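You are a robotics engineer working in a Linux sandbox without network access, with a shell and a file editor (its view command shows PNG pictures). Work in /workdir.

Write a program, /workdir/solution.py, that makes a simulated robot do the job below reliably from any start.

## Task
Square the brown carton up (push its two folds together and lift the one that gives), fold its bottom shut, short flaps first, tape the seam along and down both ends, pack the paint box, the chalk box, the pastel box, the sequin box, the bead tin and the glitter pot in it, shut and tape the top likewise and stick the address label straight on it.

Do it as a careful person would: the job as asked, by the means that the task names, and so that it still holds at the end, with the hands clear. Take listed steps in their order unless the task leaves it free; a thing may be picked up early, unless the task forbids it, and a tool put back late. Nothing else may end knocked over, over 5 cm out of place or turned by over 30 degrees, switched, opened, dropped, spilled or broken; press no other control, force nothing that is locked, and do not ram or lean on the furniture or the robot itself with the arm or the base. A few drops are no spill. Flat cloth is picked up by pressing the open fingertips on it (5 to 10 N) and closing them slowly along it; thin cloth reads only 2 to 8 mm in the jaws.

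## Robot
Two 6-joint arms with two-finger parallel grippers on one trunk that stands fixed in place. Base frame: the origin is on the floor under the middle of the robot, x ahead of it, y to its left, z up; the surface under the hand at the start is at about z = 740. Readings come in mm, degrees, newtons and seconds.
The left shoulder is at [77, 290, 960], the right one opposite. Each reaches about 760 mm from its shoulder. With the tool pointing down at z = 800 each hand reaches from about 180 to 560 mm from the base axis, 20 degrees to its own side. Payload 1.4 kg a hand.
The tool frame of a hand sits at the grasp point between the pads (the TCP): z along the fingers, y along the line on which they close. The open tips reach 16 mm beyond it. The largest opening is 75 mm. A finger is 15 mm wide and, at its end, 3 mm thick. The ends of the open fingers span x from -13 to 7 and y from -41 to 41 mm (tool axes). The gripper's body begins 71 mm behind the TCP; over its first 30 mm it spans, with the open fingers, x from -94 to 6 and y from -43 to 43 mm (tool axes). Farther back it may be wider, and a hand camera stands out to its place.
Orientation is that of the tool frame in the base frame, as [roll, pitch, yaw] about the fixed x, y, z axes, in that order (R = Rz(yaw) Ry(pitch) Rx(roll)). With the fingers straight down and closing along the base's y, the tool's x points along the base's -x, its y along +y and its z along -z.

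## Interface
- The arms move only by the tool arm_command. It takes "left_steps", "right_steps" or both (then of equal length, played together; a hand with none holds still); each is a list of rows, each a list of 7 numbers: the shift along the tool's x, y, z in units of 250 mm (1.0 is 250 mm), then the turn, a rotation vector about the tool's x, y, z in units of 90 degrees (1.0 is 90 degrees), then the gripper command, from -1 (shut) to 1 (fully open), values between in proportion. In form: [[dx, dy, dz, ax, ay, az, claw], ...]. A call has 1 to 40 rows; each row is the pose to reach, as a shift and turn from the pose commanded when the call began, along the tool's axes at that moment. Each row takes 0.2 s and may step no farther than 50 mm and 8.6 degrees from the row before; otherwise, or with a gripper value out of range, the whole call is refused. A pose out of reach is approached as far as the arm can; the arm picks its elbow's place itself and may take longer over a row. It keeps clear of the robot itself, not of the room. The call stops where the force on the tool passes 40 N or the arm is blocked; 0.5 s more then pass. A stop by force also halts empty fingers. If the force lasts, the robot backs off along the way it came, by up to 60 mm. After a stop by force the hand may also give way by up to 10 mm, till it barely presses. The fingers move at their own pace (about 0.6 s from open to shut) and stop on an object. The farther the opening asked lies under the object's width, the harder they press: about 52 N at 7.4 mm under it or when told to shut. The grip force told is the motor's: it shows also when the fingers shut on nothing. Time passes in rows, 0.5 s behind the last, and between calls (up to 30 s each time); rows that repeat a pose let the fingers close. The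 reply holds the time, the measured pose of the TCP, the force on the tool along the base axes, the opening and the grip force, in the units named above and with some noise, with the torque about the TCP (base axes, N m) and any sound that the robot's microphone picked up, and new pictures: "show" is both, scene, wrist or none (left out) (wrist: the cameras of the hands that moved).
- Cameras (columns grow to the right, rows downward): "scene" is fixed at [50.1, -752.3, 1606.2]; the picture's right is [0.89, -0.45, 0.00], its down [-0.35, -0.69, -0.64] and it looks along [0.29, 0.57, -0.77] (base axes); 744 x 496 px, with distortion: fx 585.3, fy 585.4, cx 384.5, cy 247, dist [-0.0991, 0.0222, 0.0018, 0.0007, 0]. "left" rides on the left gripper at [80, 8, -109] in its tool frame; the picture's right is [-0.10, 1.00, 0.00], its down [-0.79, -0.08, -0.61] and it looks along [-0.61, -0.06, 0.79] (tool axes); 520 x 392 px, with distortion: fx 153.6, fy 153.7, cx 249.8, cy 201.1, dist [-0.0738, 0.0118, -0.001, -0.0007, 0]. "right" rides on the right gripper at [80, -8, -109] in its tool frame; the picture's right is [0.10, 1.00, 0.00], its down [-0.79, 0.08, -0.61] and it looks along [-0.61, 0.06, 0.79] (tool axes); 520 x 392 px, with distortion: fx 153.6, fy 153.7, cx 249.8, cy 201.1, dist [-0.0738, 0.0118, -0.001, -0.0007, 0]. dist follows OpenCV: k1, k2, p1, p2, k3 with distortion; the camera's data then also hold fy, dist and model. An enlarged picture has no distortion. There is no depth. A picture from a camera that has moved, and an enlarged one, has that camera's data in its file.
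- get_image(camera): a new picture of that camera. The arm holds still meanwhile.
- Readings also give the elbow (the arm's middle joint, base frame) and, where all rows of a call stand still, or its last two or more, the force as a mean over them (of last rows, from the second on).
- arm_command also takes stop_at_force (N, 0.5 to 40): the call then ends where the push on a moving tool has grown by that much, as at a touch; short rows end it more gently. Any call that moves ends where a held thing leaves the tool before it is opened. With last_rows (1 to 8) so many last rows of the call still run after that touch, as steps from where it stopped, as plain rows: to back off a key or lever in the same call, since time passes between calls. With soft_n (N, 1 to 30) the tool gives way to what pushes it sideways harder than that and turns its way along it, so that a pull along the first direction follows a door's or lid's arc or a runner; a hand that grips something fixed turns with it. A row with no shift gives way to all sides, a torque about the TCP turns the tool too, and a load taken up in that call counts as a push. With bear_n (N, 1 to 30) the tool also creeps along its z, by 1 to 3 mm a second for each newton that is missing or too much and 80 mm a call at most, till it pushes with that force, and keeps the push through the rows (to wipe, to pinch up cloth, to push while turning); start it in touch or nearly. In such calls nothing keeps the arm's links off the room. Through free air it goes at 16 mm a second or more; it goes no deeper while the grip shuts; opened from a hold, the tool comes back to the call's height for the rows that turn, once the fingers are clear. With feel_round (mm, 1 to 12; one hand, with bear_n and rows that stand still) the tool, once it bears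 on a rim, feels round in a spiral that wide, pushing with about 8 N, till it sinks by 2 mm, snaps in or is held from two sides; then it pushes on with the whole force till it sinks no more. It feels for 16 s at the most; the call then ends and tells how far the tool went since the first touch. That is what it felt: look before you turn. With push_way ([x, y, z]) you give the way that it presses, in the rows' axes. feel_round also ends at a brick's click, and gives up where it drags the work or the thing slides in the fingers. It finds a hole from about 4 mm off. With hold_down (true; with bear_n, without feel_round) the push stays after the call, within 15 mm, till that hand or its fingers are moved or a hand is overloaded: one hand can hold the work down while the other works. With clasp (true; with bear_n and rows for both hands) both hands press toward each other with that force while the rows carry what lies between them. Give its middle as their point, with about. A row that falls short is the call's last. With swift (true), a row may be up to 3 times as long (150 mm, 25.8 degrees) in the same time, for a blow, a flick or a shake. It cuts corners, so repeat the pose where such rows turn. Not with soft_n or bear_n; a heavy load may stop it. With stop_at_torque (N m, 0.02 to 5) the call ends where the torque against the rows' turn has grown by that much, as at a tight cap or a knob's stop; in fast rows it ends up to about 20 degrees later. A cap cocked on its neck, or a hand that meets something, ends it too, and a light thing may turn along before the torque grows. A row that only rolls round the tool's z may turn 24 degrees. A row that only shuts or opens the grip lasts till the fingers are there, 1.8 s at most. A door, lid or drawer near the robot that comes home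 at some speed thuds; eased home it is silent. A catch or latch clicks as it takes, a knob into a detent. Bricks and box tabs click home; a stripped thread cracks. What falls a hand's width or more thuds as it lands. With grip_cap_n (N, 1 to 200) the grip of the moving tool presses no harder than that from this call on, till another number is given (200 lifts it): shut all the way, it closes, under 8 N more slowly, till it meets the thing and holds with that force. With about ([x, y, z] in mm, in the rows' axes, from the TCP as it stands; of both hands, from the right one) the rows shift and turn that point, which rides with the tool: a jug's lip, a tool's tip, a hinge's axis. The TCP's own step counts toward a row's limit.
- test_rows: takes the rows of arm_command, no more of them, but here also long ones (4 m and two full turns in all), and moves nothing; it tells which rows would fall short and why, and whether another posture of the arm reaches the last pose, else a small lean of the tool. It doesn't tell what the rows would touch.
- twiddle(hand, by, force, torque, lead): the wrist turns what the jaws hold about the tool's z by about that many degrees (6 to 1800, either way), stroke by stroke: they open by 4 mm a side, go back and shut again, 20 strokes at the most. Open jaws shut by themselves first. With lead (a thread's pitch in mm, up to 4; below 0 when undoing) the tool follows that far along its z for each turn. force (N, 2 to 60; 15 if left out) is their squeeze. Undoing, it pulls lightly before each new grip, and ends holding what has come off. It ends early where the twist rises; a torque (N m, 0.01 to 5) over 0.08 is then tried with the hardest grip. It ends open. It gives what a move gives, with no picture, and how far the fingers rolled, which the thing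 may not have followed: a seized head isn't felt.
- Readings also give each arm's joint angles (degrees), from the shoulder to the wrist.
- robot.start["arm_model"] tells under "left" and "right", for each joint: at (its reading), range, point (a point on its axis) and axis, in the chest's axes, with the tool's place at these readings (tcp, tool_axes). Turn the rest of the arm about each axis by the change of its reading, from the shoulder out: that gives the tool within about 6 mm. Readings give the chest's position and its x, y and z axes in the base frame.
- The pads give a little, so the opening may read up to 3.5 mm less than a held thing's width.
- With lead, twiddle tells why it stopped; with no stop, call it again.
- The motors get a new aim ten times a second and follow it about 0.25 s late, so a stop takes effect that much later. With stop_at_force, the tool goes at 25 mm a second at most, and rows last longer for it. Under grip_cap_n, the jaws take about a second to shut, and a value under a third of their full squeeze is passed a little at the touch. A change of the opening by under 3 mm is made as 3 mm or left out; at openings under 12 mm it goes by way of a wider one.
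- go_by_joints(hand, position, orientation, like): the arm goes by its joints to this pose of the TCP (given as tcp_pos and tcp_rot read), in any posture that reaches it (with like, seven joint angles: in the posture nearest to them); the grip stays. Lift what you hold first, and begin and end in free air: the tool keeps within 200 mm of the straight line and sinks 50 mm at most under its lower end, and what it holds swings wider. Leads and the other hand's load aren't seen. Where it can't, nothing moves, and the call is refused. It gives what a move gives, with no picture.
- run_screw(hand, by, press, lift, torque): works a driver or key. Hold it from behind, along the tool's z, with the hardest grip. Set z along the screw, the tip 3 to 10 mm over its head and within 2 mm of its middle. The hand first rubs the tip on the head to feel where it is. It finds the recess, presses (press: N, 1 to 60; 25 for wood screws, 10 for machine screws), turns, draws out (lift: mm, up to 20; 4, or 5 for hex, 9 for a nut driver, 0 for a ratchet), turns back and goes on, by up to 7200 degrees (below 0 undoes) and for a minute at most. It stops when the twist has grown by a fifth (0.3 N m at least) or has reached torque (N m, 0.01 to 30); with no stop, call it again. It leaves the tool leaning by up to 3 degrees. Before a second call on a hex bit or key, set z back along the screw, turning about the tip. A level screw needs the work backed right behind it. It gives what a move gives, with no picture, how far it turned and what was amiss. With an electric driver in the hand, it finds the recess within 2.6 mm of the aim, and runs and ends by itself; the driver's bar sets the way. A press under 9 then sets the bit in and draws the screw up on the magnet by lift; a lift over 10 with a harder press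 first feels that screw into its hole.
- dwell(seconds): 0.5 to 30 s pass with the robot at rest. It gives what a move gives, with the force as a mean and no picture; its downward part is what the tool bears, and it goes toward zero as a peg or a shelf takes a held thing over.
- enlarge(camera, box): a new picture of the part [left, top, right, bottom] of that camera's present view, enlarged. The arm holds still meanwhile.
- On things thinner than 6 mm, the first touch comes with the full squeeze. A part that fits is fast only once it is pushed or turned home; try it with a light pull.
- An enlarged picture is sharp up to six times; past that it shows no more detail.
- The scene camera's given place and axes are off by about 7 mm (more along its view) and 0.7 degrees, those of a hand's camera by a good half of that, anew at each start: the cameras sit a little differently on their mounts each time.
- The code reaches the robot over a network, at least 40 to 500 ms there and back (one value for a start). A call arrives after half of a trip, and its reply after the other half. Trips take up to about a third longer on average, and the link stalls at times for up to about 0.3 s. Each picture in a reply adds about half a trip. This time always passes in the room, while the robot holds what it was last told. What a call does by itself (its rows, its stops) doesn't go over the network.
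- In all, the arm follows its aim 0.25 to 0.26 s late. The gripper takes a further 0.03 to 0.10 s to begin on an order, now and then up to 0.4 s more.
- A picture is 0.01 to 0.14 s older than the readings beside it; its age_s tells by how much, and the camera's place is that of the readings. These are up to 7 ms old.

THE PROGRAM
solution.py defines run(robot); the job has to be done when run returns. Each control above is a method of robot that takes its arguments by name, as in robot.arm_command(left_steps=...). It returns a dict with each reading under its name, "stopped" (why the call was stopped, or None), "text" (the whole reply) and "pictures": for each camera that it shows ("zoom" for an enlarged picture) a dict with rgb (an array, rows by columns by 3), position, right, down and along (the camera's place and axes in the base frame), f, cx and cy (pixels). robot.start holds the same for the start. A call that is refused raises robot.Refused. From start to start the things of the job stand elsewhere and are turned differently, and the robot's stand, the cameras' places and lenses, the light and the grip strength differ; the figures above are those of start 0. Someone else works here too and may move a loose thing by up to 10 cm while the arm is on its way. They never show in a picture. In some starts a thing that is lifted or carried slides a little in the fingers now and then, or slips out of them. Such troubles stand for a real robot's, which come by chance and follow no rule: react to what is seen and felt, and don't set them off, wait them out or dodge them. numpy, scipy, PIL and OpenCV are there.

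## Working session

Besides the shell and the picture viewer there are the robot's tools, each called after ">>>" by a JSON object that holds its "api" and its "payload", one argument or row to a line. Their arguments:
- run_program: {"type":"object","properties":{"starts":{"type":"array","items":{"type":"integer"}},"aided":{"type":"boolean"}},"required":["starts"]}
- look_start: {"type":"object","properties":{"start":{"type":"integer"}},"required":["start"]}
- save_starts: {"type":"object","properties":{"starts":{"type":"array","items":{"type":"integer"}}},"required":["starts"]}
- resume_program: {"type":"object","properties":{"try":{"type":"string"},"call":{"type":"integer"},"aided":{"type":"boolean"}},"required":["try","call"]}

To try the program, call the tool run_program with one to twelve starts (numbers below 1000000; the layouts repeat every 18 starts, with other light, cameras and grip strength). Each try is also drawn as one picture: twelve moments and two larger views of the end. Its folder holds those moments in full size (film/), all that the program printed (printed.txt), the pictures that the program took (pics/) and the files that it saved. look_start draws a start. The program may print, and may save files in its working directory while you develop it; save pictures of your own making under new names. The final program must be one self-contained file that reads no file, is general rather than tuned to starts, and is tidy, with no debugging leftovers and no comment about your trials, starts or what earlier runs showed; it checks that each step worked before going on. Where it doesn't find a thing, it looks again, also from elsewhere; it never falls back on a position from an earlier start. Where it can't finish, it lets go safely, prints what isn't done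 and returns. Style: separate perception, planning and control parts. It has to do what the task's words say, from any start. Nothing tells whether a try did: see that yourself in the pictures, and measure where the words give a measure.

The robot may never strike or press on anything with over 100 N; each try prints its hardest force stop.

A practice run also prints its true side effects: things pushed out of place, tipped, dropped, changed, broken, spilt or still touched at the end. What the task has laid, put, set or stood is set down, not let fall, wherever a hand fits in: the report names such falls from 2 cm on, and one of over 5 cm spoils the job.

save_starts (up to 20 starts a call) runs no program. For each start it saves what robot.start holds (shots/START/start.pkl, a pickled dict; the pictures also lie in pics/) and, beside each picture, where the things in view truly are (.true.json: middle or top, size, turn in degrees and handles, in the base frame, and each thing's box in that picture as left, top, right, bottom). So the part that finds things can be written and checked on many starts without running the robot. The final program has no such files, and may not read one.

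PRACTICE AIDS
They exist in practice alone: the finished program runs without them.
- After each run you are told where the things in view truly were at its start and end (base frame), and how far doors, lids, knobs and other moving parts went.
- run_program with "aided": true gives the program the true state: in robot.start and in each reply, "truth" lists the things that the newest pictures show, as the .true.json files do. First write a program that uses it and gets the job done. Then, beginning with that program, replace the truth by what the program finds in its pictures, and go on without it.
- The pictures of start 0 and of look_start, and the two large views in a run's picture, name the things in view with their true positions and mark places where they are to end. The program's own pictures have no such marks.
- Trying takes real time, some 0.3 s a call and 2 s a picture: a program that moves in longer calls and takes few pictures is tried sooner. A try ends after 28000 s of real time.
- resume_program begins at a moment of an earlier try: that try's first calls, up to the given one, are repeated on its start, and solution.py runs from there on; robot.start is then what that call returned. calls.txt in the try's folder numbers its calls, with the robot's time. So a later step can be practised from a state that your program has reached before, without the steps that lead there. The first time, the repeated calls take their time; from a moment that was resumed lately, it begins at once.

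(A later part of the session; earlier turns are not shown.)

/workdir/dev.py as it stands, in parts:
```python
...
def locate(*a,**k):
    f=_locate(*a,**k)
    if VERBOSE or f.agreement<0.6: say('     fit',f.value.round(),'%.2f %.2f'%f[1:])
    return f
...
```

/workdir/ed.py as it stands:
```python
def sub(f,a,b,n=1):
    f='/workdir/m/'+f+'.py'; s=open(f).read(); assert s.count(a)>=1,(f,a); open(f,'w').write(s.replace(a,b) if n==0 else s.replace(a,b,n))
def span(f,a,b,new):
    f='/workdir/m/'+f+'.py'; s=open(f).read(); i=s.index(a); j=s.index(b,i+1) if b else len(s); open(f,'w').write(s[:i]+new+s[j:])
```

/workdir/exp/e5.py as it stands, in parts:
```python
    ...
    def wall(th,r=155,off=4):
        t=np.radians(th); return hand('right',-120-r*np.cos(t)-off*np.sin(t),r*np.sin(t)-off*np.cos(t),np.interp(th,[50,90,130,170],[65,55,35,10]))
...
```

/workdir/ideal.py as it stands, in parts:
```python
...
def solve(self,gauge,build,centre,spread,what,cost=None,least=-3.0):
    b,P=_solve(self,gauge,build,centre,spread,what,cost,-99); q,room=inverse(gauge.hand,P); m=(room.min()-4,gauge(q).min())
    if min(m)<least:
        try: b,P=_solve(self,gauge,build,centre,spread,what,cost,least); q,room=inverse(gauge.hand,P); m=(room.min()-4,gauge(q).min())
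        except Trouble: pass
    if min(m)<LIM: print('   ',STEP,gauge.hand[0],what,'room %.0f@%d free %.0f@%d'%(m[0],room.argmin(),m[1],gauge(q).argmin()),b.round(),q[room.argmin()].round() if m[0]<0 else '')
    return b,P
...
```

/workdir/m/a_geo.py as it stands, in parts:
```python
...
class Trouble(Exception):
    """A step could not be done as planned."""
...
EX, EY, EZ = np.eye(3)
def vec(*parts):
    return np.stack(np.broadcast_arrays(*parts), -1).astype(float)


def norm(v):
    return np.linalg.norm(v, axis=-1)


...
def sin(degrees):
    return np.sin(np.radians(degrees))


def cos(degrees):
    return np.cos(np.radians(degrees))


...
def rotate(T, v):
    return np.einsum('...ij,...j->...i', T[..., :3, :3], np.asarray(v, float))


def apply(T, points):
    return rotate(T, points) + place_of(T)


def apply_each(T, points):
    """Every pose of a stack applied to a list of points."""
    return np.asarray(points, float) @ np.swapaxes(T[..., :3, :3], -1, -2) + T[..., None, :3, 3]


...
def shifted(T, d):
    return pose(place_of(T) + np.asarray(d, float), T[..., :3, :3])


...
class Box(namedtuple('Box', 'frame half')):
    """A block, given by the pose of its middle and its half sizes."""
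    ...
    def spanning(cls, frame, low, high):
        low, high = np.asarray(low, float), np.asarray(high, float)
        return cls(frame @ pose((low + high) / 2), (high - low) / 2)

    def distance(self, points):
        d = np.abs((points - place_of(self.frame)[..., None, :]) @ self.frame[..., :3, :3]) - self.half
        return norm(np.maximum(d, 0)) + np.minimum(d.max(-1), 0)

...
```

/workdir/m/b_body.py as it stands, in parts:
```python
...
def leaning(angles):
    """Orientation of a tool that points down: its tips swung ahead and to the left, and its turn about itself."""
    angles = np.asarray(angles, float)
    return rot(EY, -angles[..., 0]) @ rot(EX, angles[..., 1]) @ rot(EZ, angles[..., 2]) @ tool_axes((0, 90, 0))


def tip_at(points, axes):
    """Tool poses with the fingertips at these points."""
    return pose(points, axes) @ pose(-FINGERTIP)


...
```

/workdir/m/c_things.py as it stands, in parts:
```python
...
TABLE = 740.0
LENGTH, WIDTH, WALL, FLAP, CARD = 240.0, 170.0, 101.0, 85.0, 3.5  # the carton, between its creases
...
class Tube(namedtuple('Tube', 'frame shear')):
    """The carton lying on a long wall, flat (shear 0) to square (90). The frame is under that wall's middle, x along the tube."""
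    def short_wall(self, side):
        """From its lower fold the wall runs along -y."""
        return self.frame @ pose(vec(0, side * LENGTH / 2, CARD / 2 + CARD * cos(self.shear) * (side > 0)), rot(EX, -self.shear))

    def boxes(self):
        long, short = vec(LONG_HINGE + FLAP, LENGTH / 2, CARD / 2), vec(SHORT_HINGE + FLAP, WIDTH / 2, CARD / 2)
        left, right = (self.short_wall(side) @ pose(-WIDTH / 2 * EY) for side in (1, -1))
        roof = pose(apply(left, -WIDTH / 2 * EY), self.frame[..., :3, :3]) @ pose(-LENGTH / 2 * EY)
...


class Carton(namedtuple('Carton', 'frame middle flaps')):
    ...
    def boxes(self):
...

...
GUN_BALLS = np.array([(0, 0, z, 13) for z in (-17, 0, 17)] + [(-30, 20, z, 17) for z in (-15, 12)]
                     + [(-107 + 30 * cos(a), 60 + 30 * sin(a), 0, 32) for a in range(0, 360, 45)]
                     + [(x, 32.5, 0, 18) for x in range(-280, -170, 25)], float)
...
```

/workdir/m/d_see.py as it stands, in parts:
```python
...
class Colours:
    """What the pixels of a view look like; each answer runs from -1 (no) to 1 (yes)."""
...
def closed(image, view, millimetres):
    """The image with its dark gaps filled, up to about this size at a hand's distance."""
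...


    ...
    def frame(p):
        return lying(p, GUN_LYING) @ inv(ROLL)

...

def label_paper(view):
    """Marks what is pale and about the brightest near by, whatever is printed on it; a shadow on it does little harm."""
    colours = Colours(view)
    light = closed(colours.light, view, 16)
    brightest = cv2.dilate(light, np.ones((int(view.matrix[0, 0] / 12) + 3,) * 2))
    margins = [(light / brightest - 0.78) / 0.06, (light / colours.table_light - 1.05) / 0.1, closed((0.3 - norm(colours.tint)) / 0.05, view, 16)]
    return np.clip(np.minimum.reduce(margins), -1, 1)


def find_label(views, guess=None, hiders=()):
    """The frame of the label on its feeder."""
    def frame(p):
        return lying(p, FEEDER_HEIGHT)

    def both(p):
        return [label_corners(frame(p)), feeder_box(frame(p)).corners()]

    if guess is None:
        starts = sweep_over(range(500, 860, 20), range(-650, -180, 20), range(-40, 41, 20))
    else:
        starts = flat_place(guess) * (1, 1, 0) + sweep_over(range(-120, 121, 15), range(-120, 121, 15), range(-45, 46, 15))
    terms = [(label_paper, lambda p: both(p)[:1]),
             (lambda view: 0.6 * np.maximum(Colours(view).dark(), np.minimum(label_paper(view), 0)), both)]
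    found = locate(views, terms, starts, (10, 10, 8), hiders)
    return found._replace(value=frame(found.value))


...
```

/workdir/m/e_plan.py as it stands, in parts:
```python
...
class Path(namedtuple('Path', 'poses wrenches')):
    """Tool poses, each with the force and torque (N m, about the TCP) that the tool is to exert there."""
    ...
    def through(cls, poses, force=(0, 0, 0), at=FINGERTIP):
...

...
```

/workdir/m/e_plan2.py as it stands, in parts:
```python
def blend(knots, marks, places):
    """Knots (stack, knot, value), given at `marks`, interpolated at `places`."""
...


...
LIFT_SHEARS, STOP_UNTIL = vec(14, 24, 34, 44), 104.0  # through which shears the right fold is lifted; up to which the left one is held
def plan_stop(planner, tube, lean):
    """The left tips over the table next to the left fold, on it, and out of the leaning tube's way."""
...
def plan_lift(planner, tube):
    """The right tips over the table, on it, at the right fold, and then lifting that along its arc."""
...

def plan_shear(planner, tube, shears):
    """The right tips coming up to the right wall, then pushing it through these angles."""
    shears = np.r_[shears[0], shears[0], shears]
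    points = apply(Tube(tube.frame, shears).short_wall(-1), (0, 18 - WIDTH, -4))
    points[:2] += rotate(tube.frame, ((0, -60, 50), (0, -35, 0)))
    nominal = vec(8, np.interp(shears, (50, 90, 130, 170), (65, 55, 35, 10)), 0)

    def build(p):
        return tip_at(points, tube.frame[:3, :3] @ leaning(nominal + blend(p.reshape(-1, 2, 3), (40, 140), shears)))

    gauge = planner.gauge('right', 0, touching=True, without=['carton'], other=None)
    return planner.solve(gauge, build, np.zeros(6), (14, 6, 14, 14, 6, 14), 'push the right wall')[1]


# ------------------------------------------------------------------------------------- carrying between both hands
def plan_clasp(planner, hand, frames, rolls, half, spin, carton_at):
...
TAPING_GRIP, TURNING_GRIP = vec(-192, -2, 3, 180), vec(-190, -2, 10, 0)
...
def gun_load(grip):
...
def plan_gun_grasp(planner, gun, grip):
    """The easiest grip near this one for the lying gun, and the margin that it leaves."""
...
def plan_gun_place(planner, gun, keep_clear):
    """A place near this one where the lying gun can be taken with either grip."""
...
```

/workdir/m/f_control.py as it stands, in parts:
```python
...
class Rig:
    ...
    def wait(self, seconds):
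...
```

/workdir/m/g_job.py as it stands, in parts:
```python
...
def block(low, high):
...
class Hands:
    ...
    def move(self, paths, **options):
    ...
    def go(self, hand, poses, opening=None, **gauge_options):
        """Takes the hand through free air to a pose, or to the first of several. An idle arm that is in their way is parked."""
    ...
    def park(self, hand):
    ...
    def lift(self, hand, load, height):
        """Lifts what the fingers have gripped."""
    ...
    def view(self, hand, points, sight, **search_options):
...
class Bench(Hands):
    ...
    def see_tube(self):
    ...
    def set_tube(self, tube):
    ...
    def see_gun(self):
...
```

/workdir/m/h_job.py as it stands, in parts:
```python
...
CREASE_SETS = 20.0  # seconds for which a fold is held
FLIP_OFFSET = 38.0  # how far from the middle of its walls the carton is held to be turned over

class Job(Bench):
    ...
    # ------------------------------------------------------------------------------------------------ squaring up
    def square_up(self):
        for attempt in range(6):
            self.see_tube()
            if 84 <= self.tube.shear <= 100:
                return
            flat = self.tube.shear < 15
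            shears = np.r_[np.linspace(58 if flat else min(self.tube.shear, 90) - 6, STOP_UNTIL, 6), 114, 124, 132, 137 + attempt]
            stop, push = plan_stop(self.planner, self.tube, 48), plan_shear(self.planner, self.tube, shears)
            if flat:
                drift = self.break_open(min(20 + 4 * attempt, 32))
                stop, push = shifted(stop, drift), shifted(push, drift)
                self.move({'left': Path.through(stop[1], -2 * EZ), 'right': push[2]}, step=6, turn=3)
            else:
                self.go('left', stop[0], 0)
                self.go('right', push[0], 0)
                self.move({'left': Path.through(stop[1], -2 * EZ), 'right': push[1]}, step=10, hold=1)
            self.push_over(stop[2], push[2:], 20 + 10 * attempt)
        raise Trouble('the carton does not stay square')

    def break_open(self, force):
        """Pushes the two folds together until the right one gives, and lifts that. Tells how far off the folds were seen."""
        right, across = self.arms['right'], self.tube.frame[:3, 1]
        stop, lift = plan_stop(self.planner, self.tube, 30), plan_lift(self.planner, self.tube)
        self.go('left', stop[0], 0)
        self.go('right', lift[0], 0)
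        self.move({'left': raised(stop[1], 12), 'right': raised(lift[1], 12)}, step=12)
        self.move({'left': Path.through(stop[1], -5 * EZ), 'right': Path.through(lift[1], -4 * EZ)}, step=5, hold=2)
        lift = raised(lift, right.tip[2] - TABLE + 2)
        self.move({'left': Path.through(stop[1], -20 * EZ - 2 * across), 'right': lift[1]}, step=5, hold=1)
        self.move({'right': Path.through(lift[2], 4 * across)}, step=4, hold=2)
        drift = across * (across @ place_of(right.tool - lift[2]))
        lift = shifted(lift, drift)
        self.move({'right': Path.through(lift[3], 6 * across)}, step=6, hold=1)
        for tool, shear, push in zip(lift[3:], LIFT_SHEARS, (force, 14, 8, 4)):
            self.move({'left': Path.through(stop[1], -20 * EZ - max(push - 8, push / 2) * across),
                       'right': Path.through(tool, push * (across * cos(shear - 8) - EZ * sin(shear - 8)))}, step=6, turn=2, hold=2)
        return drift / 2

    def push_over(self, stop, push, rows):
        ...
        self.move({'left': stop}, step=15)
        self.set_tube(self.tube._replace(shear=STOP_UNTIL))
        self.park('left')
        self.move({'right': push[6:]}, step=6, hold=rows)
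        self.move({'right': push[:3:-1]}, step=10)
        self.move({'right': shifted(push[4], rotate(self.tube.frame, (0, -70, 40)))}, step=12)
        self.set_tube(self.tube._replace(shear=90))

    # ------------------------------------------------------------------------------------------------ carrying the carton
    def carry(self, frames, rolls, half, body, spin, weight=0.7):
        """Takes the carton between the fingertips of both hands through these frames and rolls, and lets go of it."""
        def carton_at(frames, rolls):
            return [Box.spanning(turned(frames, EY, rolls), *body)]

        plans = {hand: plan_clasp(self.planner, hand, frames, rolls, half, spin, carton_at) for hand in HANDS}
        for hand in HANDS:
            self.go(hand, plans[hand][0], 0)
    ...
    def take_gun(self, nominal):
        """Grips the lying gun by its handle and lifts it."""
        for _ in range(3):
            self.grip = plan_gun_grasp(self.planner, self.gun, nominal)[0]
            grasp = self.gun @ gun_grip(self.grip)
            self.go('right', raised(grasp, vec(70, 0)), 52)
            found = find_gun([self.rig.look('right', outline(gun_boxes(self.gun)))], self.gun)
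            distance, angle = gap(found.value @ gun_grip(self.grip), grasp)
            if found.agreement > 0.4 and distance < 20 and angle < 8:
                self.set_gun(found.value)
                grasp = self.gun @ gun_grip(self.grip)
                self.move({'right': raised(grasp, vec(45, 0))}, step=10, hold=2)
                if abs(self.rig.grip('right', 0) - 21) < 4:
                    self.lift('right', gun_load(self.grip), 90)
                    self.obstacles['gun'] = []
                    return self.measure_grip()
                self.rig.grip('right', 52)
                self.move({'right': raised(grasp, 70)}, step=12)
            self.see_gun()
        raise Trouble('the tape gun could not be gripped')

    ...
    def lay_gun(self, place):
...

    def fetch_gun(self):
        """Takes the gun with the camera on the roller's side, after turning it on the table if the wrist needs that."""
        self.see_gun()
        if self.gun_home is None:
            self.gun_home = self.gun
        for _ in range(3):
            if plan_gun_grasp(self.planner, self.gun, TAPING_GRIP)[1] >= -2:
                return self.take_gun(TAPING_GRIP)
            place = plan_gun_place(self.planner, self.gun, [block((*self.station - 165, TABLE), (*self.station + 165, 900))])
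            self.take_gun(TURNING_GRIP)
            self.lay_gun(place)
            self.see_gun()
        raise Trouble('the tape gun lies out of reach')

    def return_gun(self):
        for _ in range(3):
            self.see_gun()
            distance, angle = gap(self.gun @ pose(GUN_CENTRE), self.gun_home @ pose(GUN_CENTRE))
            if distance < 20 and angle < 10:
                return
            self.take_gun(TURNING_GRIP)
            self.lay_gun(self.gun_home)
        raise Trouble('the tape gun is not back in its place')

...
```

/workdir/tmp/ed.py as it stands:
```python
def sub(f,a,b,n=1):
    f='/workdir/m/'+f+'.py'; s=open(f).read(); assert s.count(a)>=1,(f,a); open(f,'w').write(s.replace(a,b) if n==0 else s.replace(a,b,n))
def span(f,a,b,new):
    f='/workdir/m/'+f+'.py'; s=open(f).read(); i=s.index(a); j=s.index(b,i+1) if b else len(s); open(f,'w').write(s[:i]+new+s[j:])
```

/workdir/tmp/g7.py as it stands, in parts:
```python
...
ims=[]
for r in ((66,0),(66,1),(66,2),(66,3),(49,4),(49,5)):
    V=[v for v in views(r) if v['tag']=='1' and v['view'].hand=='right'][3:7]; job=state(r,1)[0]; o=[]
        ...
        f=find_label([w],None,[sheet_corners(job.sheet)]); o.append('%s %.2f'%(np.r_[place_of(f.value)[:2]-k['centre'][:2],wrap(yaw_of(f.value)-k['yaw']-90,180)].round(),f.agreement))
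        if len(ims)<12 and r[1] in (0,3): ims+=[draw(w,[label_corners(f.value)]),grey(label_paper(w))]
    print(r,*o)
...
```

```bash
cd /workdir; ./py - <<'E'
from ed import *
span('d_see','def label_paper(view)','def find_label(views','''def label_paper(view):
    """Marks what is pale, about the brightest near by and not far from something dark, whatever is printed on it."""
    colours, near = Colours(view), int(view.matrix[0, 0] / 12) + 3
    light = closed(colours.light, view, 16)
    brightest, darkest = cv2.dilate(light, np.ones((near, near))), cv2.erode(light, np.ones((4 * near, 4 * near)))
    margins = [(light / brightest - 0.78) / 0.06, (light / colours.table_light - 1.05) / 0.1, (light / (darkest + 1) - 2) / 0.3,
               closed((0.3 - norm(colours.tint)) / 0.05, view, 16)]
    return np.clip(np.minimum.reduce(margins), -1, 1)


''')
E
sed -i 's/,(49,4),(49,5))/)/' tmp/g7.py; echo "sheet_(ims,8,0.4)" >> tmp/g7.py; sed -i 's/len(ims)<12/len(ims)<16/' tmp/g7.py; ./py tmp/g7.py
```

```text
(66, 0) [-0.  1.  1.] 0.83 [-0.  2.  2.] 0.68 [ 2. -4.  0.] 0.71 [  4.  87. -13.] 0.04
(66, 1) [2. 7. 2.] 0.85 [2. 4. 1.] 0.84
(66, 2) [-4. -2. -0.] 0.84 [-2. -0. -0.] 0.84
(66, 3) [-9.  3. -2.] 0.82 [-5.  5. -2.] 0.69 [-0. -0.  0.] 0.67 [-7.  8. -3.] 0.10
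```

View /workdir/tmp/a.png

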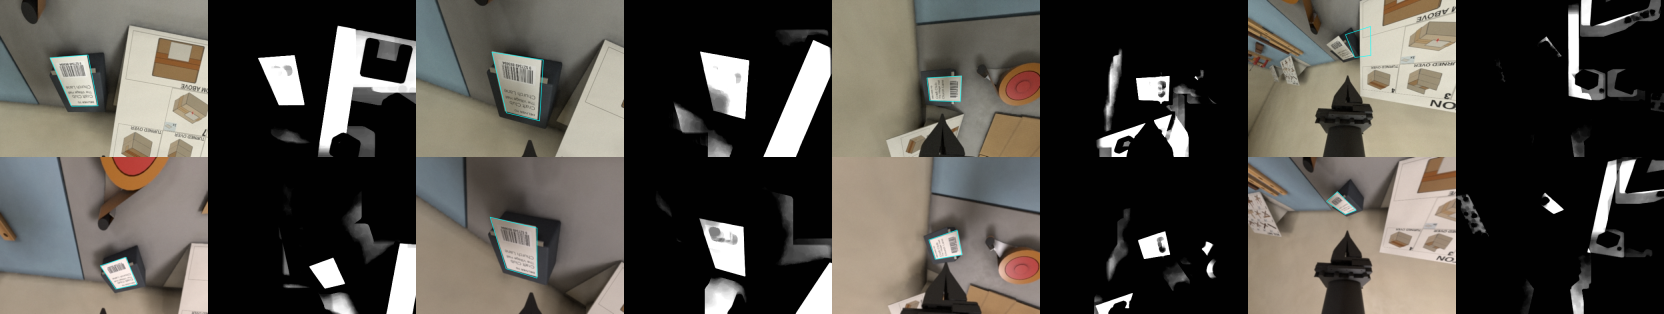

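```bash
cd /workdir; ./py - <<'E'
from ed import *
span('e_plan2','def plan_shear(','# ------------------------------------------------------------------------------------- carrying','''def plan_shear(planner, tube, shears, opening):
    """The right tips coming up to the right wall and pushing it through these angles: poses and forces.

    Past square, open fingers lie astride the wall's upper crease and press the tube onto the table, so that it cannot slide.
    """
    shears = np.r_[shears[0], shears[0], shears]
    pitch = np.maximum(shears / 2, 25)
    below = np.clip(opening / 2 / sin(shears / 2), 18, 36)
    points = apply(Tube(tube.frame, shears).short_wall(-1), vec(0, below - WIDTH, -3))
    points += rotate(tube.frame, vec(0, sin(pitch), cos(pitch)) * opening / 2)
    points[:2] += rotate(tube.frame, ((0, -60, 50), (0, -35, 0)))
    down_the_wall = np.interp(shears, (96, STOP_UNTIL, 137), (0, 12, 6))[:, None] * vec(0, cos(shears), -sin(shears))
    forces = rotate(tube.frame, (opening > 0) * (down_the_wall + np.interp(shears, (60, 100), (0, 4))[:, None] * vec(0, sin(shears), cos(shears))))

    def build(p):
        return tip_at(points, tube.frame[:3, :3] @ leaning(vec(8, 90 - pitch, 0) + blend(p.reshape(-1, 2, 3), (40, 140), shears)))

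    gauge = planner.gauge('right', opening, touching=True, without=['carton'], other=None)
    return planner.solve(gauge, build, np.zeros(6), (14, 6, 12, 12, 2, 6), 'push the right wall')[1], forces


''')
span('h_job','    def square_up(self):','    def break_open(','''    def square_up(self):
        for attempt in range(6):
            self.see_tube()
            if 84 <= self.tube.shear <= 104:
                return
            if self.tube.shear < 22:
                self.clear_the_fold()
                self.break_open(min(20 + 4 * attempt, 32))
            else:
                self.push_over(136 + attempt, 5 + 3 * attempt)
        raise Trouble('the carton does not stay square')

    def clear_the_fold(self):
        """Moves the tape gun aside if it lies where the right hand has to go."""
        room = Box.spanning(self.tube.frame, (-70, -LENGTH / 2 - WIDTH - 35, 0), (70, 0, 100))
        if (room.distance(apply_each(self.gun, GUN_BALLS[:, :3])) < GUN_BALLS[:, 3]).any():
            self.see_gun()
            self.move_gun([room] + self.tube.boxes())
            self.see_tube()

''')
sub('h_job','''        """Pushes the two folds together until the right one gives, and lifts that. Tells how far off the folds were seen."""''','''        """Pushes the two folds together until the right one gives, lifts that and pushes its wall upright."""''')
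sub('h_job','''        stop, lift = plan_stop(self.planner, self.tube, 30), plan_lift(self.planner, self.tube)
''','''        stop, lift = plan_stop(self.planner, self.tube, 30), plan_lift(self.planner, self.tube)
        low_stop, push = plan_stop(self.planner, self.tube, 48), plan_shear(self.planner, self.tube, np.linspace(58, 100, 5), 0)[0]
''')
span('h_job','        return drift / 2\n','    # ------------------------------------------------------------------------------------------------ carrying the carton','''        low_stop, push = shifted(low_stop, drift / 2), shifted(push, drift / 2)
        self.move({'left': Path.through(low_stop[1], -4 * EZ), 'right': push[2]}, step=6, turn=3)
        self.move({'right': push[3:]}, step=10, hold=10)
        self.move({'right': push[::-1]}, step=12)
        self.move({'left': low_stop[2]}, step=15)
        self.set_tube(self.tube._replace(shear=45))

    def push_over(self, shear, seconds):
        """Leans the tube well past square and holds it there, since it springs back."""
        shears = np.r_[np.linspace(min(self.tube.shear, 90) - 6, 96, 5), STOP_UNTIL, 114, 124, shear]
        stop, (push, forces) = plan_stop(self.planner, self.tube, 48), plan_shear(self.planner, self.tube, shears, ASTRIDE)
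        self.go('left', stop[0], 0)
        self.go('right', push[0], ASTRIDE)
        self.move({'left': Path.through(stop[1], -4 * EZ), 'right': push[1]}, step=10, hold=1)
        self.move({'right': Path.through(push[2:8], forces[2:8])}, step=10, hold=2)
        self.move({'left': stop[2]}, step=15)
        self.set_tube(self.tube._replace(shear=STOP_UNTIL))
        self.park('left')
        self.move({'right': Path.through(push[8:], forces[8:])}, step=6, hold=2)
        self.rig.wait(seconds)
        self.move({'right': Path.through(push[:5:-1], forces[:5:-1] / 2)}, step=8)
        self.move({'right': shifted(push[6], rotate(self.tube.frame, ((0, -35, 20), (0, -80, 50))))}, step=12)
        self.set_tube(self.tube._replace(shear=90))

''')
sub('h_job','''FLIP_OFFSET = 38.0''','''ASTRIDE = 56.0  # the opening with which the fingers lie astride a crease
FLIP_OFFSET = 38.0''')
span('h_job','    def fetch_gun(self):','    def return_gun(self):','''    def move_gun(self, keep_clear):
        """Lays the gun clear of these boxes, and turned so that it can be taken for taping."""
        place = plan_gun_place(self.planner, self.gun, keep_clear)
        self.take_gun(TURNING_GRIP)
        self.lay_gun(place)

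    def fetch_gun(self):
        """Takes the gun with the camera on the roller's side, after turning it on the table if the wrist needs that."""
        for _ in range(3):
            self.see_gun()
            if plan_gun_grasp(self.planner, self.gun, TAPING_GRIP)[1] >= -2:
                return self.take_gun(TAPING_GRIP)
            self.move_gun([block((*self.station - 165, TABLE), (*self.station + 165, 900))])
        raise Trouble('the tape gun lies out of reach')

''')
sub('h_job','''                    self.lift('right', gun_load(self.grip), 90)
''','''                    self.gun_home = self.gun if self.gun_home is None else self.gun_home
                    self.lift('right', gun_load(self.grip), 90)
''')
E
sed -n 50,80p ideal.py | cut -c1-220; LIM=-3 ./id 1,6 7,8 3
```

```text
    R.width=width
    mv=job.rig.move
    def ideal_move(paths,**o):
        s=mv(paths,**o)
        for h in paths: a=job.arms[h]; a.read=a.sent
        for h,a in job.arms.items(): a.tool=a.goal
        return s
    job.rig.move=ideal_move
    edge=SHEETS[n]; job.sheet=sheet_plane(*edge); job.obstacles['sheet']=sheet_boxes(job.sheet); job.obstacles['unknown']=[block((140,-900,TABLE),(1200,900,850))]
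    for a in job.arms.values(): a.adrift=False
    return job,R
SHEETS=pickle.load(open('/workdir/tmp/sheets.pkl','rb'))
_solve=Planner.solve; MARG={}
def solve(self,gauge,build,centre,spread,what,cost=None,least=-3.0):
    b,P=_solve(self,gauge,build,centre,spread,what,cost,-99); q,room=inverse(gauge.hand,P); m=(room.min()-4,gauge(q).min())
    if min(m)<least:
        try: b,P=_solve(self,gauge,build,centre,spread,what,cost,least); q,room=inverse(gauge.hand,P); m=(room.min()-4,gauge(q).min())
        except Trouble: pass
    if min(m)<LIM: print('   ',STEP,gauge.hand[0],what,'room %.0f@%d free %.0f@%d'%(m[0],room.argmin(),m[1],gauge(q).argmin()),b.round(),q[room.argmin()].round() if m[0]<0 else '')
    return b,P
Planner.solve=solve; LIM=float(os.environ.get('LIM',-1))
if __name__=='__main__':
    for n in map(int,sys.argv[1].split(',')):
        job,R=world(n); t0=time.time(); print('layout',n)
        for STEP,(name,f) in list(enumerate(job.steps()))[1:int(sys.argv[2]) if len(sys.argv)>2 else None]:
            try: f()
            except Exception as e: print('  FAIL',STEP,name,repr(e),[ (x.name,x.lineno) for x in traceback.extract_tb(e.__traceback__)][1:]); break
        print('  station',job.station,'calls',R.calls,'rows',R.rows,'pics',R.pics,'%.0fs'%(time.time()-t0))
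layout 1
  FAIL 2 square the carton up TypeError("'int' object is not subscriptable") [('square_up', 43), ('break_open', 74), ('shifted', 113), ('place_of', 87)]
  station None calls 34 rows 357 pics 14 5s
layout 6
  FAIL 2 square the carton up TypeError("'int' object is not subscriptable") [('square_up', 43), ('break_open', 74), ('shifted', 113), ('place_of', 87)]
  station None calls 21 rows 267 pics 10 5s
layout 7
  FAIL 2 square the carton up TypeError("'int' object is not subscriptable") [('square_up', 43), ('break_open', 74), ('shifted', 113), ('place_of', 87)]
  station None calls 34 rows 389 pics 14 5s
layout 8
  FAIL 2 square the carton up TypeError("'int' object is not subscriptable") [('square_up', 43), ('break_open', 74), ('shifted', 113), ('place_of', 87)]
  station None calls 34 rows 381 pics 14 5s
```

```bash
cd /workdir; ./py - <<'E'
from ed import *
sub('h_job','low_stop, push = plan_stop(self.planner, self.tube, 48), plan_shear','low_stop, wall = plan_stop(self.planner, self.tube, 48), plan_shear')
sub('h_job','''        low_stop, push = shifted(low_stop, drift / 2), shifted(push, drift / 2)
        self.move({'left': Path.through(low_stop[1], -4 * EZ), 'right': push[2]}, step=6, turn=3)
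        self.move({'right': push[3:]}, step=10, hold=10)
        self.move({'right': push[::-1]}, step=12)
''','''        low_stop, wall = shifted(low_stop, drift / 2), shifted(wall, drift / 2)
        self.move({'left': Path.through(low_stop[1], -4 * EZ), 'right': wall[2]}, step=6, turn=3)
        self.move({'right': wall[3:]}, step=10, hold=10)
        self.move({'right': wall[::-1]}, step=12)
''')
E
LIM=-2 ./id 1,6,0,2,4 7,8,3,5 3 | grep -v station
```

```text
layout 1
layout 6
layout 0
layout 2
layout 4
layout 7
layout 8
layout 3
layout 5
```

```bash
cd /workdir; sed -i 's/if VERBOSE or f.agreement<0.6/if VERBOSE or (f.agreement<0.6 and len(f.value)!=3)/' dev.py; ./mk
```

```text
23:30:24
```

>>> {"api": "run_program", "payload": {
  "starts": [1,2,3],
  "aided": true
}}

```text
start 1: the program ran to its end; ended at 487 s after 191 calls; force stops 0; side effects: none; picture: runs/067_start1/film.png
truly, at the start (base frame, mm): paint box middle [375.0, 103.0, 754.0], turned 100.0 degrees; brown carton inside top [352.0, -80.0, 829.0], turned -95.0 degrees; chalk box middle [485.0, 208.0, 751.0], turned 10.0 degrees; pastel box middle [291.0, 223.0, 750.0], turned 163.0 degrees; sequin box middle [646.0, 139.0, 752.0], turned 13.0 degrees; bead tin middle [484.0, 107.0, 752.0], turned -22.0 degrees; glitter pot middle [263.0, 132.0, 756.0], turned 42.0 degrees; address label middle [642.0, -438.0, 815.0], turned -98.0 degrees; brown carton back wall middle [383.0, -253.0, 752.0], turned to 178.0 degrees (shut 90.0, open 0.0); brown carton back bottom flap middle [289.0, -246.0, 752.0], turned to 0.0 degrees (shut 90.0, open 0.0); brown carton right wall middle [380.0, -289.0, 745.0], turned to 2.0 degrees (shut 90.0, open 0.0); brown carton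 right bottom flap middle [290.0, -281.0, 745.0], turned to -0.0 degrees (shut 90.0, open 0.0); brown carton front bottom flap middle [303.0, -76.0, 742.0], turned to 0.0 degrees (shut 90.0, open 0.0); brown carton back top flap middle [476.0, -261.0, 752.0], turned to 0.0 degrees (shut 90.0, open 0.0); brown carton left wall middle [400.0, -49.0, 749.0], turned to 2.0 degrees (shut 90.0, open 0.0); brown carton left bottom flap middle [310.0, -42.0, 749.0], turned to 0.0 degrees (shut 90.0, open 0.0)
truly, at the end (base frame, mm): brown carton middle [448.0, -109.0, 915.0], turned -91.0 degrees; paint box middle [374.0, 122.0, 754.0], turned 98.0 degrees; chalk box middle [485.0, 208.0, 751.0], turned 10.0 degrees; pastel box middle [291.0, 223.0, 750.0], turned 163.0 degrees; sequin box middle [646.0, 139.0, 752.0], turned 13.0 degrees; bead tin middle [484.0, 107.0, 752.0], turned -22.0 degrees; glitter pot middle [263.0, 132.0, 756.0], turned 42.0 degrees; address label middle [642.0, -438.0, 815.0], turned -98.0 degrees; brown carton front top flap middle [354.0, -108.0, 915.0], turned to 0.1 degrees (shut 90.0, open 0.0); brown carton front bottom flap middle [542.0, -110.0, 915.0], turned to 0.3 degrees (shut 90.0, open 0.0); brown carton right wall middle [447.0, -226.0, 828.0], turned to 93.2 degrees (shut 90.0, open 0.0); brown carton right top flap middle [357.0, -225.0, 828.0], turned to -0.0 degrees (shut 90.0, open 0.0); brown carton left wall middle [450.0, 18.0, 829.0], turned to 93.2 degrees (shut 90.0, open 0.0); brown carton left top flap middle [360.0, 18.0, 828.0], turned to 1.1 degrees (shut 90.0, open 0.0); brown carton right bottom flap middle [537.0, -227.0, 829.0], turned to -0.0 degrees (shut 90.0, open 0.0); brown carton left bottom flap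 middle [540.0, 17.0, 829.0], turned to 0.0 degrees (shut 90.0, open 0.0)
truly, parts that move: brown carton back wall turns from 90 (shut) to 0 (open) degrees: 178 at the start, 45 to 178 on the way, 86.8 at the end; brown carton back bottom flap turns from 90 (shut) to 0 (open) degrees: 0 at the start, 0 to 0 on the way, 0 at the end; brown carton right wall turns from 90 (shut) to 0 (open) degrees: 2 at the start, 2 to 135 on the way, 93.2 at the end; brown carton right bottom flap turns from 90 (shut) to 0 (open) degrees: -0 at the start, -0 to -0 on the way, -0 at the end; brown carton front bottom flap turns from 90 (shut) to 0 (open) degrees: 0 at the start, 0 to 0.3 on the way, 0.3 at the end; brown carton back top flap turns from 90 (shut) to 0 (open) degrees: 0 at the start, 0 to 0 on the way, 0 at the end; brown carton left wall turns from 90 (shut) to 0 (open) degrees: 2 at the start, 2 to 108.8 on the way, 93.2 at the end; brown carton left bottom flap turns from 90 (shut) to 0 (open) degrees: 0 at the start, 0 to 0 on the way, 0 at the end
Trying to stand it bottom up: the carton was not found
Trying to fold the short bottom flaps: the fingers missed the flap
Trying to fold the short bottom flaps: the fingers missed the flap
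Trying to fold the short bottom flaps: a move was stopped: out of reach
Trying to fold the short bottom flaps: the fingers missed the flap

start 2: the program ran to its end; ended at 482 s after 176 calls; force stops 0; side effects: none; picture: runs/067_start2/film.png
truly, at the start (base frame, mm): brown carton middle [382.0, -3.0, 742.0], turned -107.0 degrees; paint box middle [491.0, 204.0, 754.0], turned 76.0 degrees; brown carton inside top [339.0, 10.0, 828.0], turned -107.0 degrees; chalk box middle [339.0, 202.0, 751.0], turned -43.0 degrees; pastel box middle [363.0, 325.0, 750.0], turned -98.0 degrees; sequin box middle [547.0, 358.0, 752.0], turned -8.0 degrees; bead tin middle [655.0, 336.0, 752.0], turned -130.0 degrees; glitter pot middle [263.0, 344.0, 756.0], turned 101.0 degrees; address label middle [668.0, -367.0, 815.0], turned -80.0 degrees; brown carton front bottom flap middle [292.0, 24.0, 742.0], turned to 0.0 degrees (shut 90.0, open 0.0); brown carton left bottom flap middle [306.0, 57.0, 749.0], turned to 0.0 degrees (shut 90.0, open 0.0); brown carton back bottom flap middle [243.0, -139.0, 752.0], turned to 0.0 degrees (shut 90.0, open 0.0); brown carton left wall middle [392.0, 31.0, 749.0], turned to 2.0 degrees (shut 90.0, open 0.0); brown carton back wall middle [333.0, -166.0, 752.0], turned to 178.0 degrees (shut 90.0, open 0.0); brown carton right bottom flap middle [237.0, -174.0, 745.0], turned to -0.0 degrees (shut 90.0, open 0.0); brown carton right wall middle [323.0, -200.0, 745.0], turned to 2.0 degrees (shut 90.0, open 0.0)
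truly, at the end (base frame, mm): brown carton middle [406.0, -27.0, 742.0], turned -104.0 degrees; paint box middle [499.0, 237.0, 754.0], turned 76.0 degrees; brown carton inside top [362.0, -16.0, 828.0], turned -104.0 degrees; chalk box middle [347.0, 251.0, 751.0], turned -13.0 degrees; pastel box middle [363.0, 325.0, 750.0], turned -98.0 degrees; sequin box middle [547.0, 358.0, 752.0], turned -8.0 degrees; bead tin middle [655.0, 336.0, 752.0], turned -130.0 degrees; glitter pot middle [263.0, 344.0, 756.0], turned 101.0 degrees; address label middle [668.0, -367.0, 815.0], turned -80.0 degrees; brown carton back bottom flap middle [297.0, -76.0, 898.0], turned to 0.1 degrees (shut 90.0, open 0.0); brown carton back wall middle [388.0, -99.0, 898.0], turned to 116.0 degrees (shut 90.0, open 0.0); brown carton left bottom flap middle [339.0, 77.0, 821.0], turned to 0.9 degrees (shut 90.0, open 0.0); brown carton back top flap middle [479.0, -122.0, 898.0], turned to 0.1 degrees (shut 90.0, open 0.0); brown carton right bottom flap middle [280.0, -159.0, 819.0], turned to -0.0 degrees (shut 90.0, open 0.0); brown carton right wall middle [367.0, -181.0, 819.0], turned to 64.0 degrees (shut 90.0, open 0.0); brown carton left wall middle [426.0, 55.0, 821.0], turned to 64.0 degrees (shut 90.0, open 0.0)
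truly, parts that move: brown carton front bottom flap turns from 90 (shut) to 0 (open) degrees: 0 at the start, 0 to 0.1 on the way, 0.1 at the end; brown carton left bottom flap turns from 90 (shut) to 0 (open) degrees: 0 at the start, 0 to 0.9 on the way, 0.9 at the end; brown carton back bottom flap turns from 90 (shut) to 0 (open) degrees: 0 at the start, 0 to 0.1 on the way, 0.1 at the end; brown carton left wall turns from 90 (shut) to 0 (open) degrees: 2 at the start, 2 to 103.4 on the way, 64 at the end; brown carton back wall turns from 90 (shut) to 0 (open) degrees: 178 at the start, 45.8 to 178 on the way, 116 at the end; brown carton right bottom flap turns from 90 (shut) to 0 (open) degrees: -0 at the start, -0 to -0 on the way, -0 at the end; brown carton right wall turns from 90 (shut) to 0 (open) degrees: 2 at the start, 2 to 134.2 on the way, 64 at the end; brown carton back top flap turns from 90 (shut) to 0 (open) degrees: 0 at the start, 0 to 0.1 on the way, 0.1 at the end
Trying to square the carton up: a move was stopped: stopped in row 6 (right hand): the held thing left the tool; the commanded pose is now the measured one
Trying to square the carton up: a move was stopped: stopped in row 7 (right hand): the held thing left the tool; the commanded pose is now the measured one
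Trying to square the carton up: a move was stopped: stopped in row 7 (right hand): the held thing left the tool; the commanded pose is now the measured one
Trying to fold the short bottom flaps: neither arm has room to turn the carton
Trying to fold the short bottom flaps: neither arm has room to turn the carton
Trying to fold the short bottom flaps: neither arm has room to turn the carton
Trying to fold the short bottom flaps: neither arm has room to turn the carton

start 3: the program ran to its end; ended at 928 s after 344 calls; force stops 2, the hardest at 40 N; side effects: order carton right is still touched; picture: runs/067_start3/film.png
truly, at the start (base frame, mm): paint box middle [536.0, 273.0, 754.0], turned 88.0 degrees; brown carton inside top [348.0, 63.0, 828.0], turned -82.0 degrees; chalk box middle [374.0, 247.0, 751.0], turned -2.0 degrees; pastel box middle [426.0, 363.0, 750.0], turned -40.0 degrees; sequin box middle [384.0, 454.0, 752.0], turned -22.0 degrees; bead tin middle [543.0, 376.0, 752.0], turned -118.0 degrees; glitter pot middle [692.0, 393.0, 756.0], turned -40.0 degrees; address label middle [711.0, -349.0, 815.0], turned -59.0 degrees; brown carton back bottom flap middle [323.0, -112.0, 752.0], turned to 0.0 degrees (shut 90.0, open 0.0); brown carton front bottom flap middle [299.0, 56.0, 742.0], turned to 0.0 degrees (shut 90.0, open 0.0); brown carton left bottom flap middle [298.0, 91.0, 749.0], turned to 0.0 degrees (shut 90.0, open 0.0); brown carton right bottom flap middle [332.0, -147.0, 745.0], turned to -0.0 degrees (shut 90.0, open 0.0); brown carton back wall middle [416.0, -99.0, 752.0], turned to 178.0 degrees (shut 90.0, open 0.0); brown carton left wall middle [387.0, 104.0, 749.0], turned to 2.0 degrees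 (shut 90.0, open 0.0); brown carton back top flap middle [509.0, -86.0, 752.0], turned to 0.0 degrees (shut 90.0, open 0.0); brown carton front top flap middle [485.0, 82.0, 742.0], turned to 0.0 degrees (shut 90.0, open 0.0)
truly, at the end (base frame, mm): brown carton middle [364.0, 224.0, 769.0], turned -90.0 degrees; paint box middle [542.0, 276.0, 754.0], turned 93.0 degrees; brown carton inside top [319.0, 244.0, 854.0], turned -90.0 degrees; chalk box middle [349.0, 379.0, 751.0], turned 15.0 degrees; pastel box middle [427.0, 387.0, 750.0], turned -57.0 degrees; sequin box middle [384.0, 454.0, 752.0], turned -22.0 degrees; bead tin middle [543.0, 376.0, 752.0], turned -118.0 degrees; glitter pot middle [692.0, 393.0, 756.0], turned -40.0 degrees; address label middle [711.0, -349.0, 815.0], turned -59.0 degrees; brown carton left wall middle [364.0, 283.0, 805.0], turned to 31.8 degrees (shut 90.0, open 0.0); brown carton right wall middle [364.0, 46.0, 858.0], turned to 31.8 degrees (shut 90.0, open 0.0); brown carton left bottom flap middle [274.0, 283.0, 805.0], turned to -0.6 degrees (shut 90.0, open 0.0); brown carton left top flap middle [454.0, 283.0, 805.0], turned to 0.1 degrees (shut 90.0, open 0.0); brown carton right bottom flap middle [274.0, 46.0, 857.0], turned to -0.4 degrees (shut 90.0, open 0.0); brown carton back wall middle [364.0, 105.0, 893.0], turned to 148.2 degrees (shut 90.0, open 0.0); brown carton right top flap middle [454.0, 47.0, 858.0], turned to 0.2 degrees (shut 90.0, open 0.0)
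truly, parts that move: brown carton back bottom flap turns from 90 (shut) to 0 (open) degrees: 0 at the start, -0.9 to 0.7 on the way, 0.4 at the end; brown carton front bottom flap turns from 90 (shut) to 0 (open) degrees: 0 at the start, -0.2 to 1.1 on the way, 1.1 at the end; brown carton left bottom flap turns from 90 (shut) to 0 (open) degrees: 0 at the start, -1.1 to 0.5 on the way, -0.6 at the end; brown carton right bottom flap turns from 90 (shut) to 0 (open) degrees: -0 at the start, -0.4 to 1.1 on the way, -0.4 at the end; brown carton back wall turns from 90 (shut) to 0 (open) degrees: 178 at the start, 125.5 to 178 on the way, 148.2 at the end; brown carton left wall turns from 90 (shut) to 0 (open) degrees: 2 at the start, 2 to 54.5 on the way, 31.8 at the end; brown carton back top flap turns from 90 (shut) to 0 (open) degrees: 0 at the start, -1.1 to 0.7 on the way, 0.3 at the end; brown carton front top flap turns from 90 (shut) to 0 (open) degrees: 0 at the start, 0 to 0.7 on the way, 0.2 at the end
Trying to square the carton up: a move was stopped: stopped in row 22 (right hand): the arm was blocked; the commanded pose is now the measured one
Trying to square the carton up: a move was stopped: stopped in row 22 (right hand): the arm was blocked (hand on something outside); the commanded pose is now the measured one
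Trying to square the carton up: a move was stopped: stopped in row 16 (left hand): the force on the tool passed its limit at 40 N (the readings are from after the stop); the commanded pose is now the measured one
Trying to square the carton up: a move was stopped: stopped in row 16 (left hand): the force on the tool passed its limit at 40 N (the readings are from after the stop); the commanded pose is now the measured one
```

```bash
cd /workdir; for s in 1 2 3; do RUN=067_start$s N=22 W=135 ./L "== 2" | sed 's/ bb:.*lw/ lw/; s/tilt 0 //' | grep -v "TROUBLE"; done
```

```text
runs/067_start1
== 2 square the carton up call 54 t 109 real 118
 SEE 58 tube [399.1 -86.6 -3.8] 4 | front [397.0, -84.0, 742.0] yaw -95.0 mid [390 -169 747] yaw -4.8 bb:0 bt:0 fb:0 lb:0 lt:0 l
 SEE 60 gun [544.9 -443.5 22 ] err [2.8 2.4 1 ]
 SEE 77 tube [400.9 -85.3 -3.7] 5 | front [397.0, -84.0, 742.0] yaw -95.0 mid [390 -168.5 747 ] yaw -4.8 lw:
 SEE 96 tube [400.2 -76.8 -4.2] 38 | front [397.0, -76.0, 742.0] yaw -94.0 mid [392 -144 794.5] yaw -3.8 lw:37 rb
 SEE 110 tube [387.2 -98.2 -3.2] 93 | front [384.0, -99.0, 742.0] yaw -94.0 mid [384.5 -94 828.5] yaw -4.0 bb:0 bt:0 ft:0 lb:0 l
== 3 stand it bottom up call 110 t 259 real 237
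 fit [420 -120 -4 7 -6 15 24] 0.49 0.94
 fit [426 -126 -4 -15 -5 9 20] 0.42 0.90
 fit [422 -113 -5 22 15 9 35] 0.52 0.95
 fit [425 -119 -7 1 -9 12 21] 0.28 0.87
 SEE 148 carton [407.5 -99.3 -1.2] [47 96 52 34] | front [448.0, -109.0, 915.0] yaw -91.0 tilt 180 mid [448.5 -104 828.5] yaw -0.7 fb:0
== 4 fold the short bottom flaps call 148 t 385 real 341
 SEE 152 carton [408.1 -101.1 0.7] [46 101 60 39] | front [448.0, -109.0, 915.0] yaw -91.0 tilt 180 mid [448.5 -104 828.5] yaw -0.7 fb:
 SEE 164 carton [407 -100 -1.6] [55 103 59 35] | front [448.0, -109.0, 915.0] yaw -91.0 tilt 180 mid [448.5 -104 828.5] yaw -0.7 fb:0 f
 ! 173 arm_command left hand out of reach, approached as far as the arm can: row 3 (row 3: the arm would meet the other arm; short by 5
 SEE 183 carton [407.6 -104.5 0.9] [55 105 60 36] | front [448.0, -109.0, 915.0] yaw -91.0 tilt 180 mid [448.5 -104 828.5] yaw -0.7 fb:
runs/067_start2
== 2 square the carton up call 54 t 122 real 121
 SEE 58 tube [382.5 -4.9 -16.4] 4 | front [382.0, -3.0, 742.0] yaw -107.0 mid [357.5 -84.5 747 ] yaw -16.6 bb:0 bt:0 fb:0 lb:0 l
 SEE 77 tube [389.3 6.5 -17.5] 35 | front [384.0, 5.0, 742.0] yaw -106.0 mid [365.5 -60 795.5] yaw -16.6 lw:38 rb
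 ! 84 arm_command stopped in row 6 (right hand): the held thing left the tool; the commanded pose is now the measured one
 SEE 94 tube [404.5 51.6 -14.6] 50 | front [402.0, 53.0, 742.0] yaw -105.0 mid [388.5 -0.5 809 ] yaw -14.6 lw:50 
 ! 101 arm_command stopped in row 7 (right hand): the held thing left the tool; the commanded pose is now the measured one
 SEE 111 tube [412.1 73 -13.8] 56 | front [410.0, 75.0, 742.0] yaw -104.0 mid [398.5 28 814 ] yaw -14.0 lw:56 rb:
 ! 118 arm_command stopped in row 7 (right hand): the held thing left the tool; the commanded pose is now the measured one
 SEE 128 tube [392.6 42.7 -14.2] 101 | front [391.0, 44.0, 742.0] yaw -104.0 mid [389.5 37 828.5] yaw -14.0 bb:0 bt:0 fb:0 lb:1 
== 3 stand it bottom up call 128 t 340 real 287
 SEE 144 carton [363.6 -62.9 -42.1] [72 91 30 91] | front [406.0, -27.0, 742.0] yaw -104.0 mid [396.5 -63 820 ] yaw -14.0 bb:0 b
== 4 fold the short bottom flaps call 144 t 390 real 327
 SEE 148 carton [377.7 -39.3 -32.6] [84 92 32 92] | front [406.0, -27.0, 742.0] yaw -104.0 mid [396.5 -63 820 ] yaw -14.0 bb:0 b
 SEE 156 carton [364.4 -86.8 -11.4] [77 97 55 93] | front [406.0, -27.0, 742.0] yaw -104.0 mid [396.5 -63 820 ] yaw -14.0 bb:0 b
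 SEE 164 carton [372.1 -56.1 -21.4] [75 97 64 96] | front [406.0, -27.0, 742.0] yaw -104.0 mid [396.5 -63 820 ] yaw -14.0 bb:0 b
 SEE 172 carton [372 -75.8 -13.3] [77 96 72 101] | front [406.0, -27.0, 742.0] yaw -104.0 mid [396.5 -63 820 ] yaw -14.0 bb:0 bt
runs/067_start3
== 2 square the carton up call 54 t 123 real 122
 SEE 58 tube [390.7 71.2 8.9] 5 | front [392.0, 69.0, 742.0] yaw -82.0 lw:2 rb:-0
 SEE 77 tube [393.9 90.3 10.9] 5 | front [395.0, 87.0, 742.0] yaw -80.0 lw:2 rb:-0
 SEE 96 tube [399.7 112.1 15.5] 5 | front [401.0, 109.0, 742.0] yaw -76.0 lw:2 rb:-0
 SEE 115 tube [403 122.2 18.4] 5 | front [404.0, 119.0, 742.0] yaw -72.0 lw:2 rb:-0
 SEE 134 tube [404.2 137.2 21.2] 4 | front [405.0, 134.0, 742.0] yaw -70.0 lw:2 rb:-0
 ! 142 arm_command stopped in row 22 (right hand): the arm was blocked; the commanded pose is now the measured one
 SEE 154 tube [401.9 144.8 21.7] 4 | front [404.0, 142.0, 742.0] yaw -69.0 lw:2 rb:-0
 SEE 173 tube [401.4 148.3 22 ] 4 | front [402.0, 145.0, 742.0] yaw -69.0 lw:2 rb:1
 ! 186 arm_command stopped in row 22 (right hand): the arm was blocked (hand on something outside); the commanded pose is now the measu
 SEE 198 tube [394.7 125.3 16.8] 4 | front [396.0, 122.0, 742.0] yaw -74.0 lw:2 rb:1
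 SEE 217 tube [397.6 148.6 21.4] 4 | front [398.0, 145.0, 742.0] yaw -69.0 lw:2 rb:0
 ! 233 arm_command heard: thud
 SEE 236 tube [366.6 139.4 4.2] 5 | lw:2 rb:-0
 SEE 255 tube [383 161.7 4.2] 5 | front [384.0, 154.0, 742.0] yaw -86.0 mid [390 71 759] yaw 4.3 lw:11 rb:-0
 ! 263 arm_command stopped in row 16 (left hand): the force on the tool passed its limit at 40 N (the readings are from after the stop)
 SEE 275 tube [379.6 190.3 -5.6] 9 | front [387.0, 200.0, 786.0] yaw -89.0 tilt 12 lw:10 rb:0
 SEE 294 tube [362.5 186.3 -0.5] 5 | front [371.0, 183.0, 742.0] yaw -92.0 lw:9 rb:0
 SEE 313 tube [365 183.6 0.1] 5 | front [371.0, 179.0, 742.0] yaw -91.0 mid [370.5 95 756 ] yaw -0.7 lw:8 r
```

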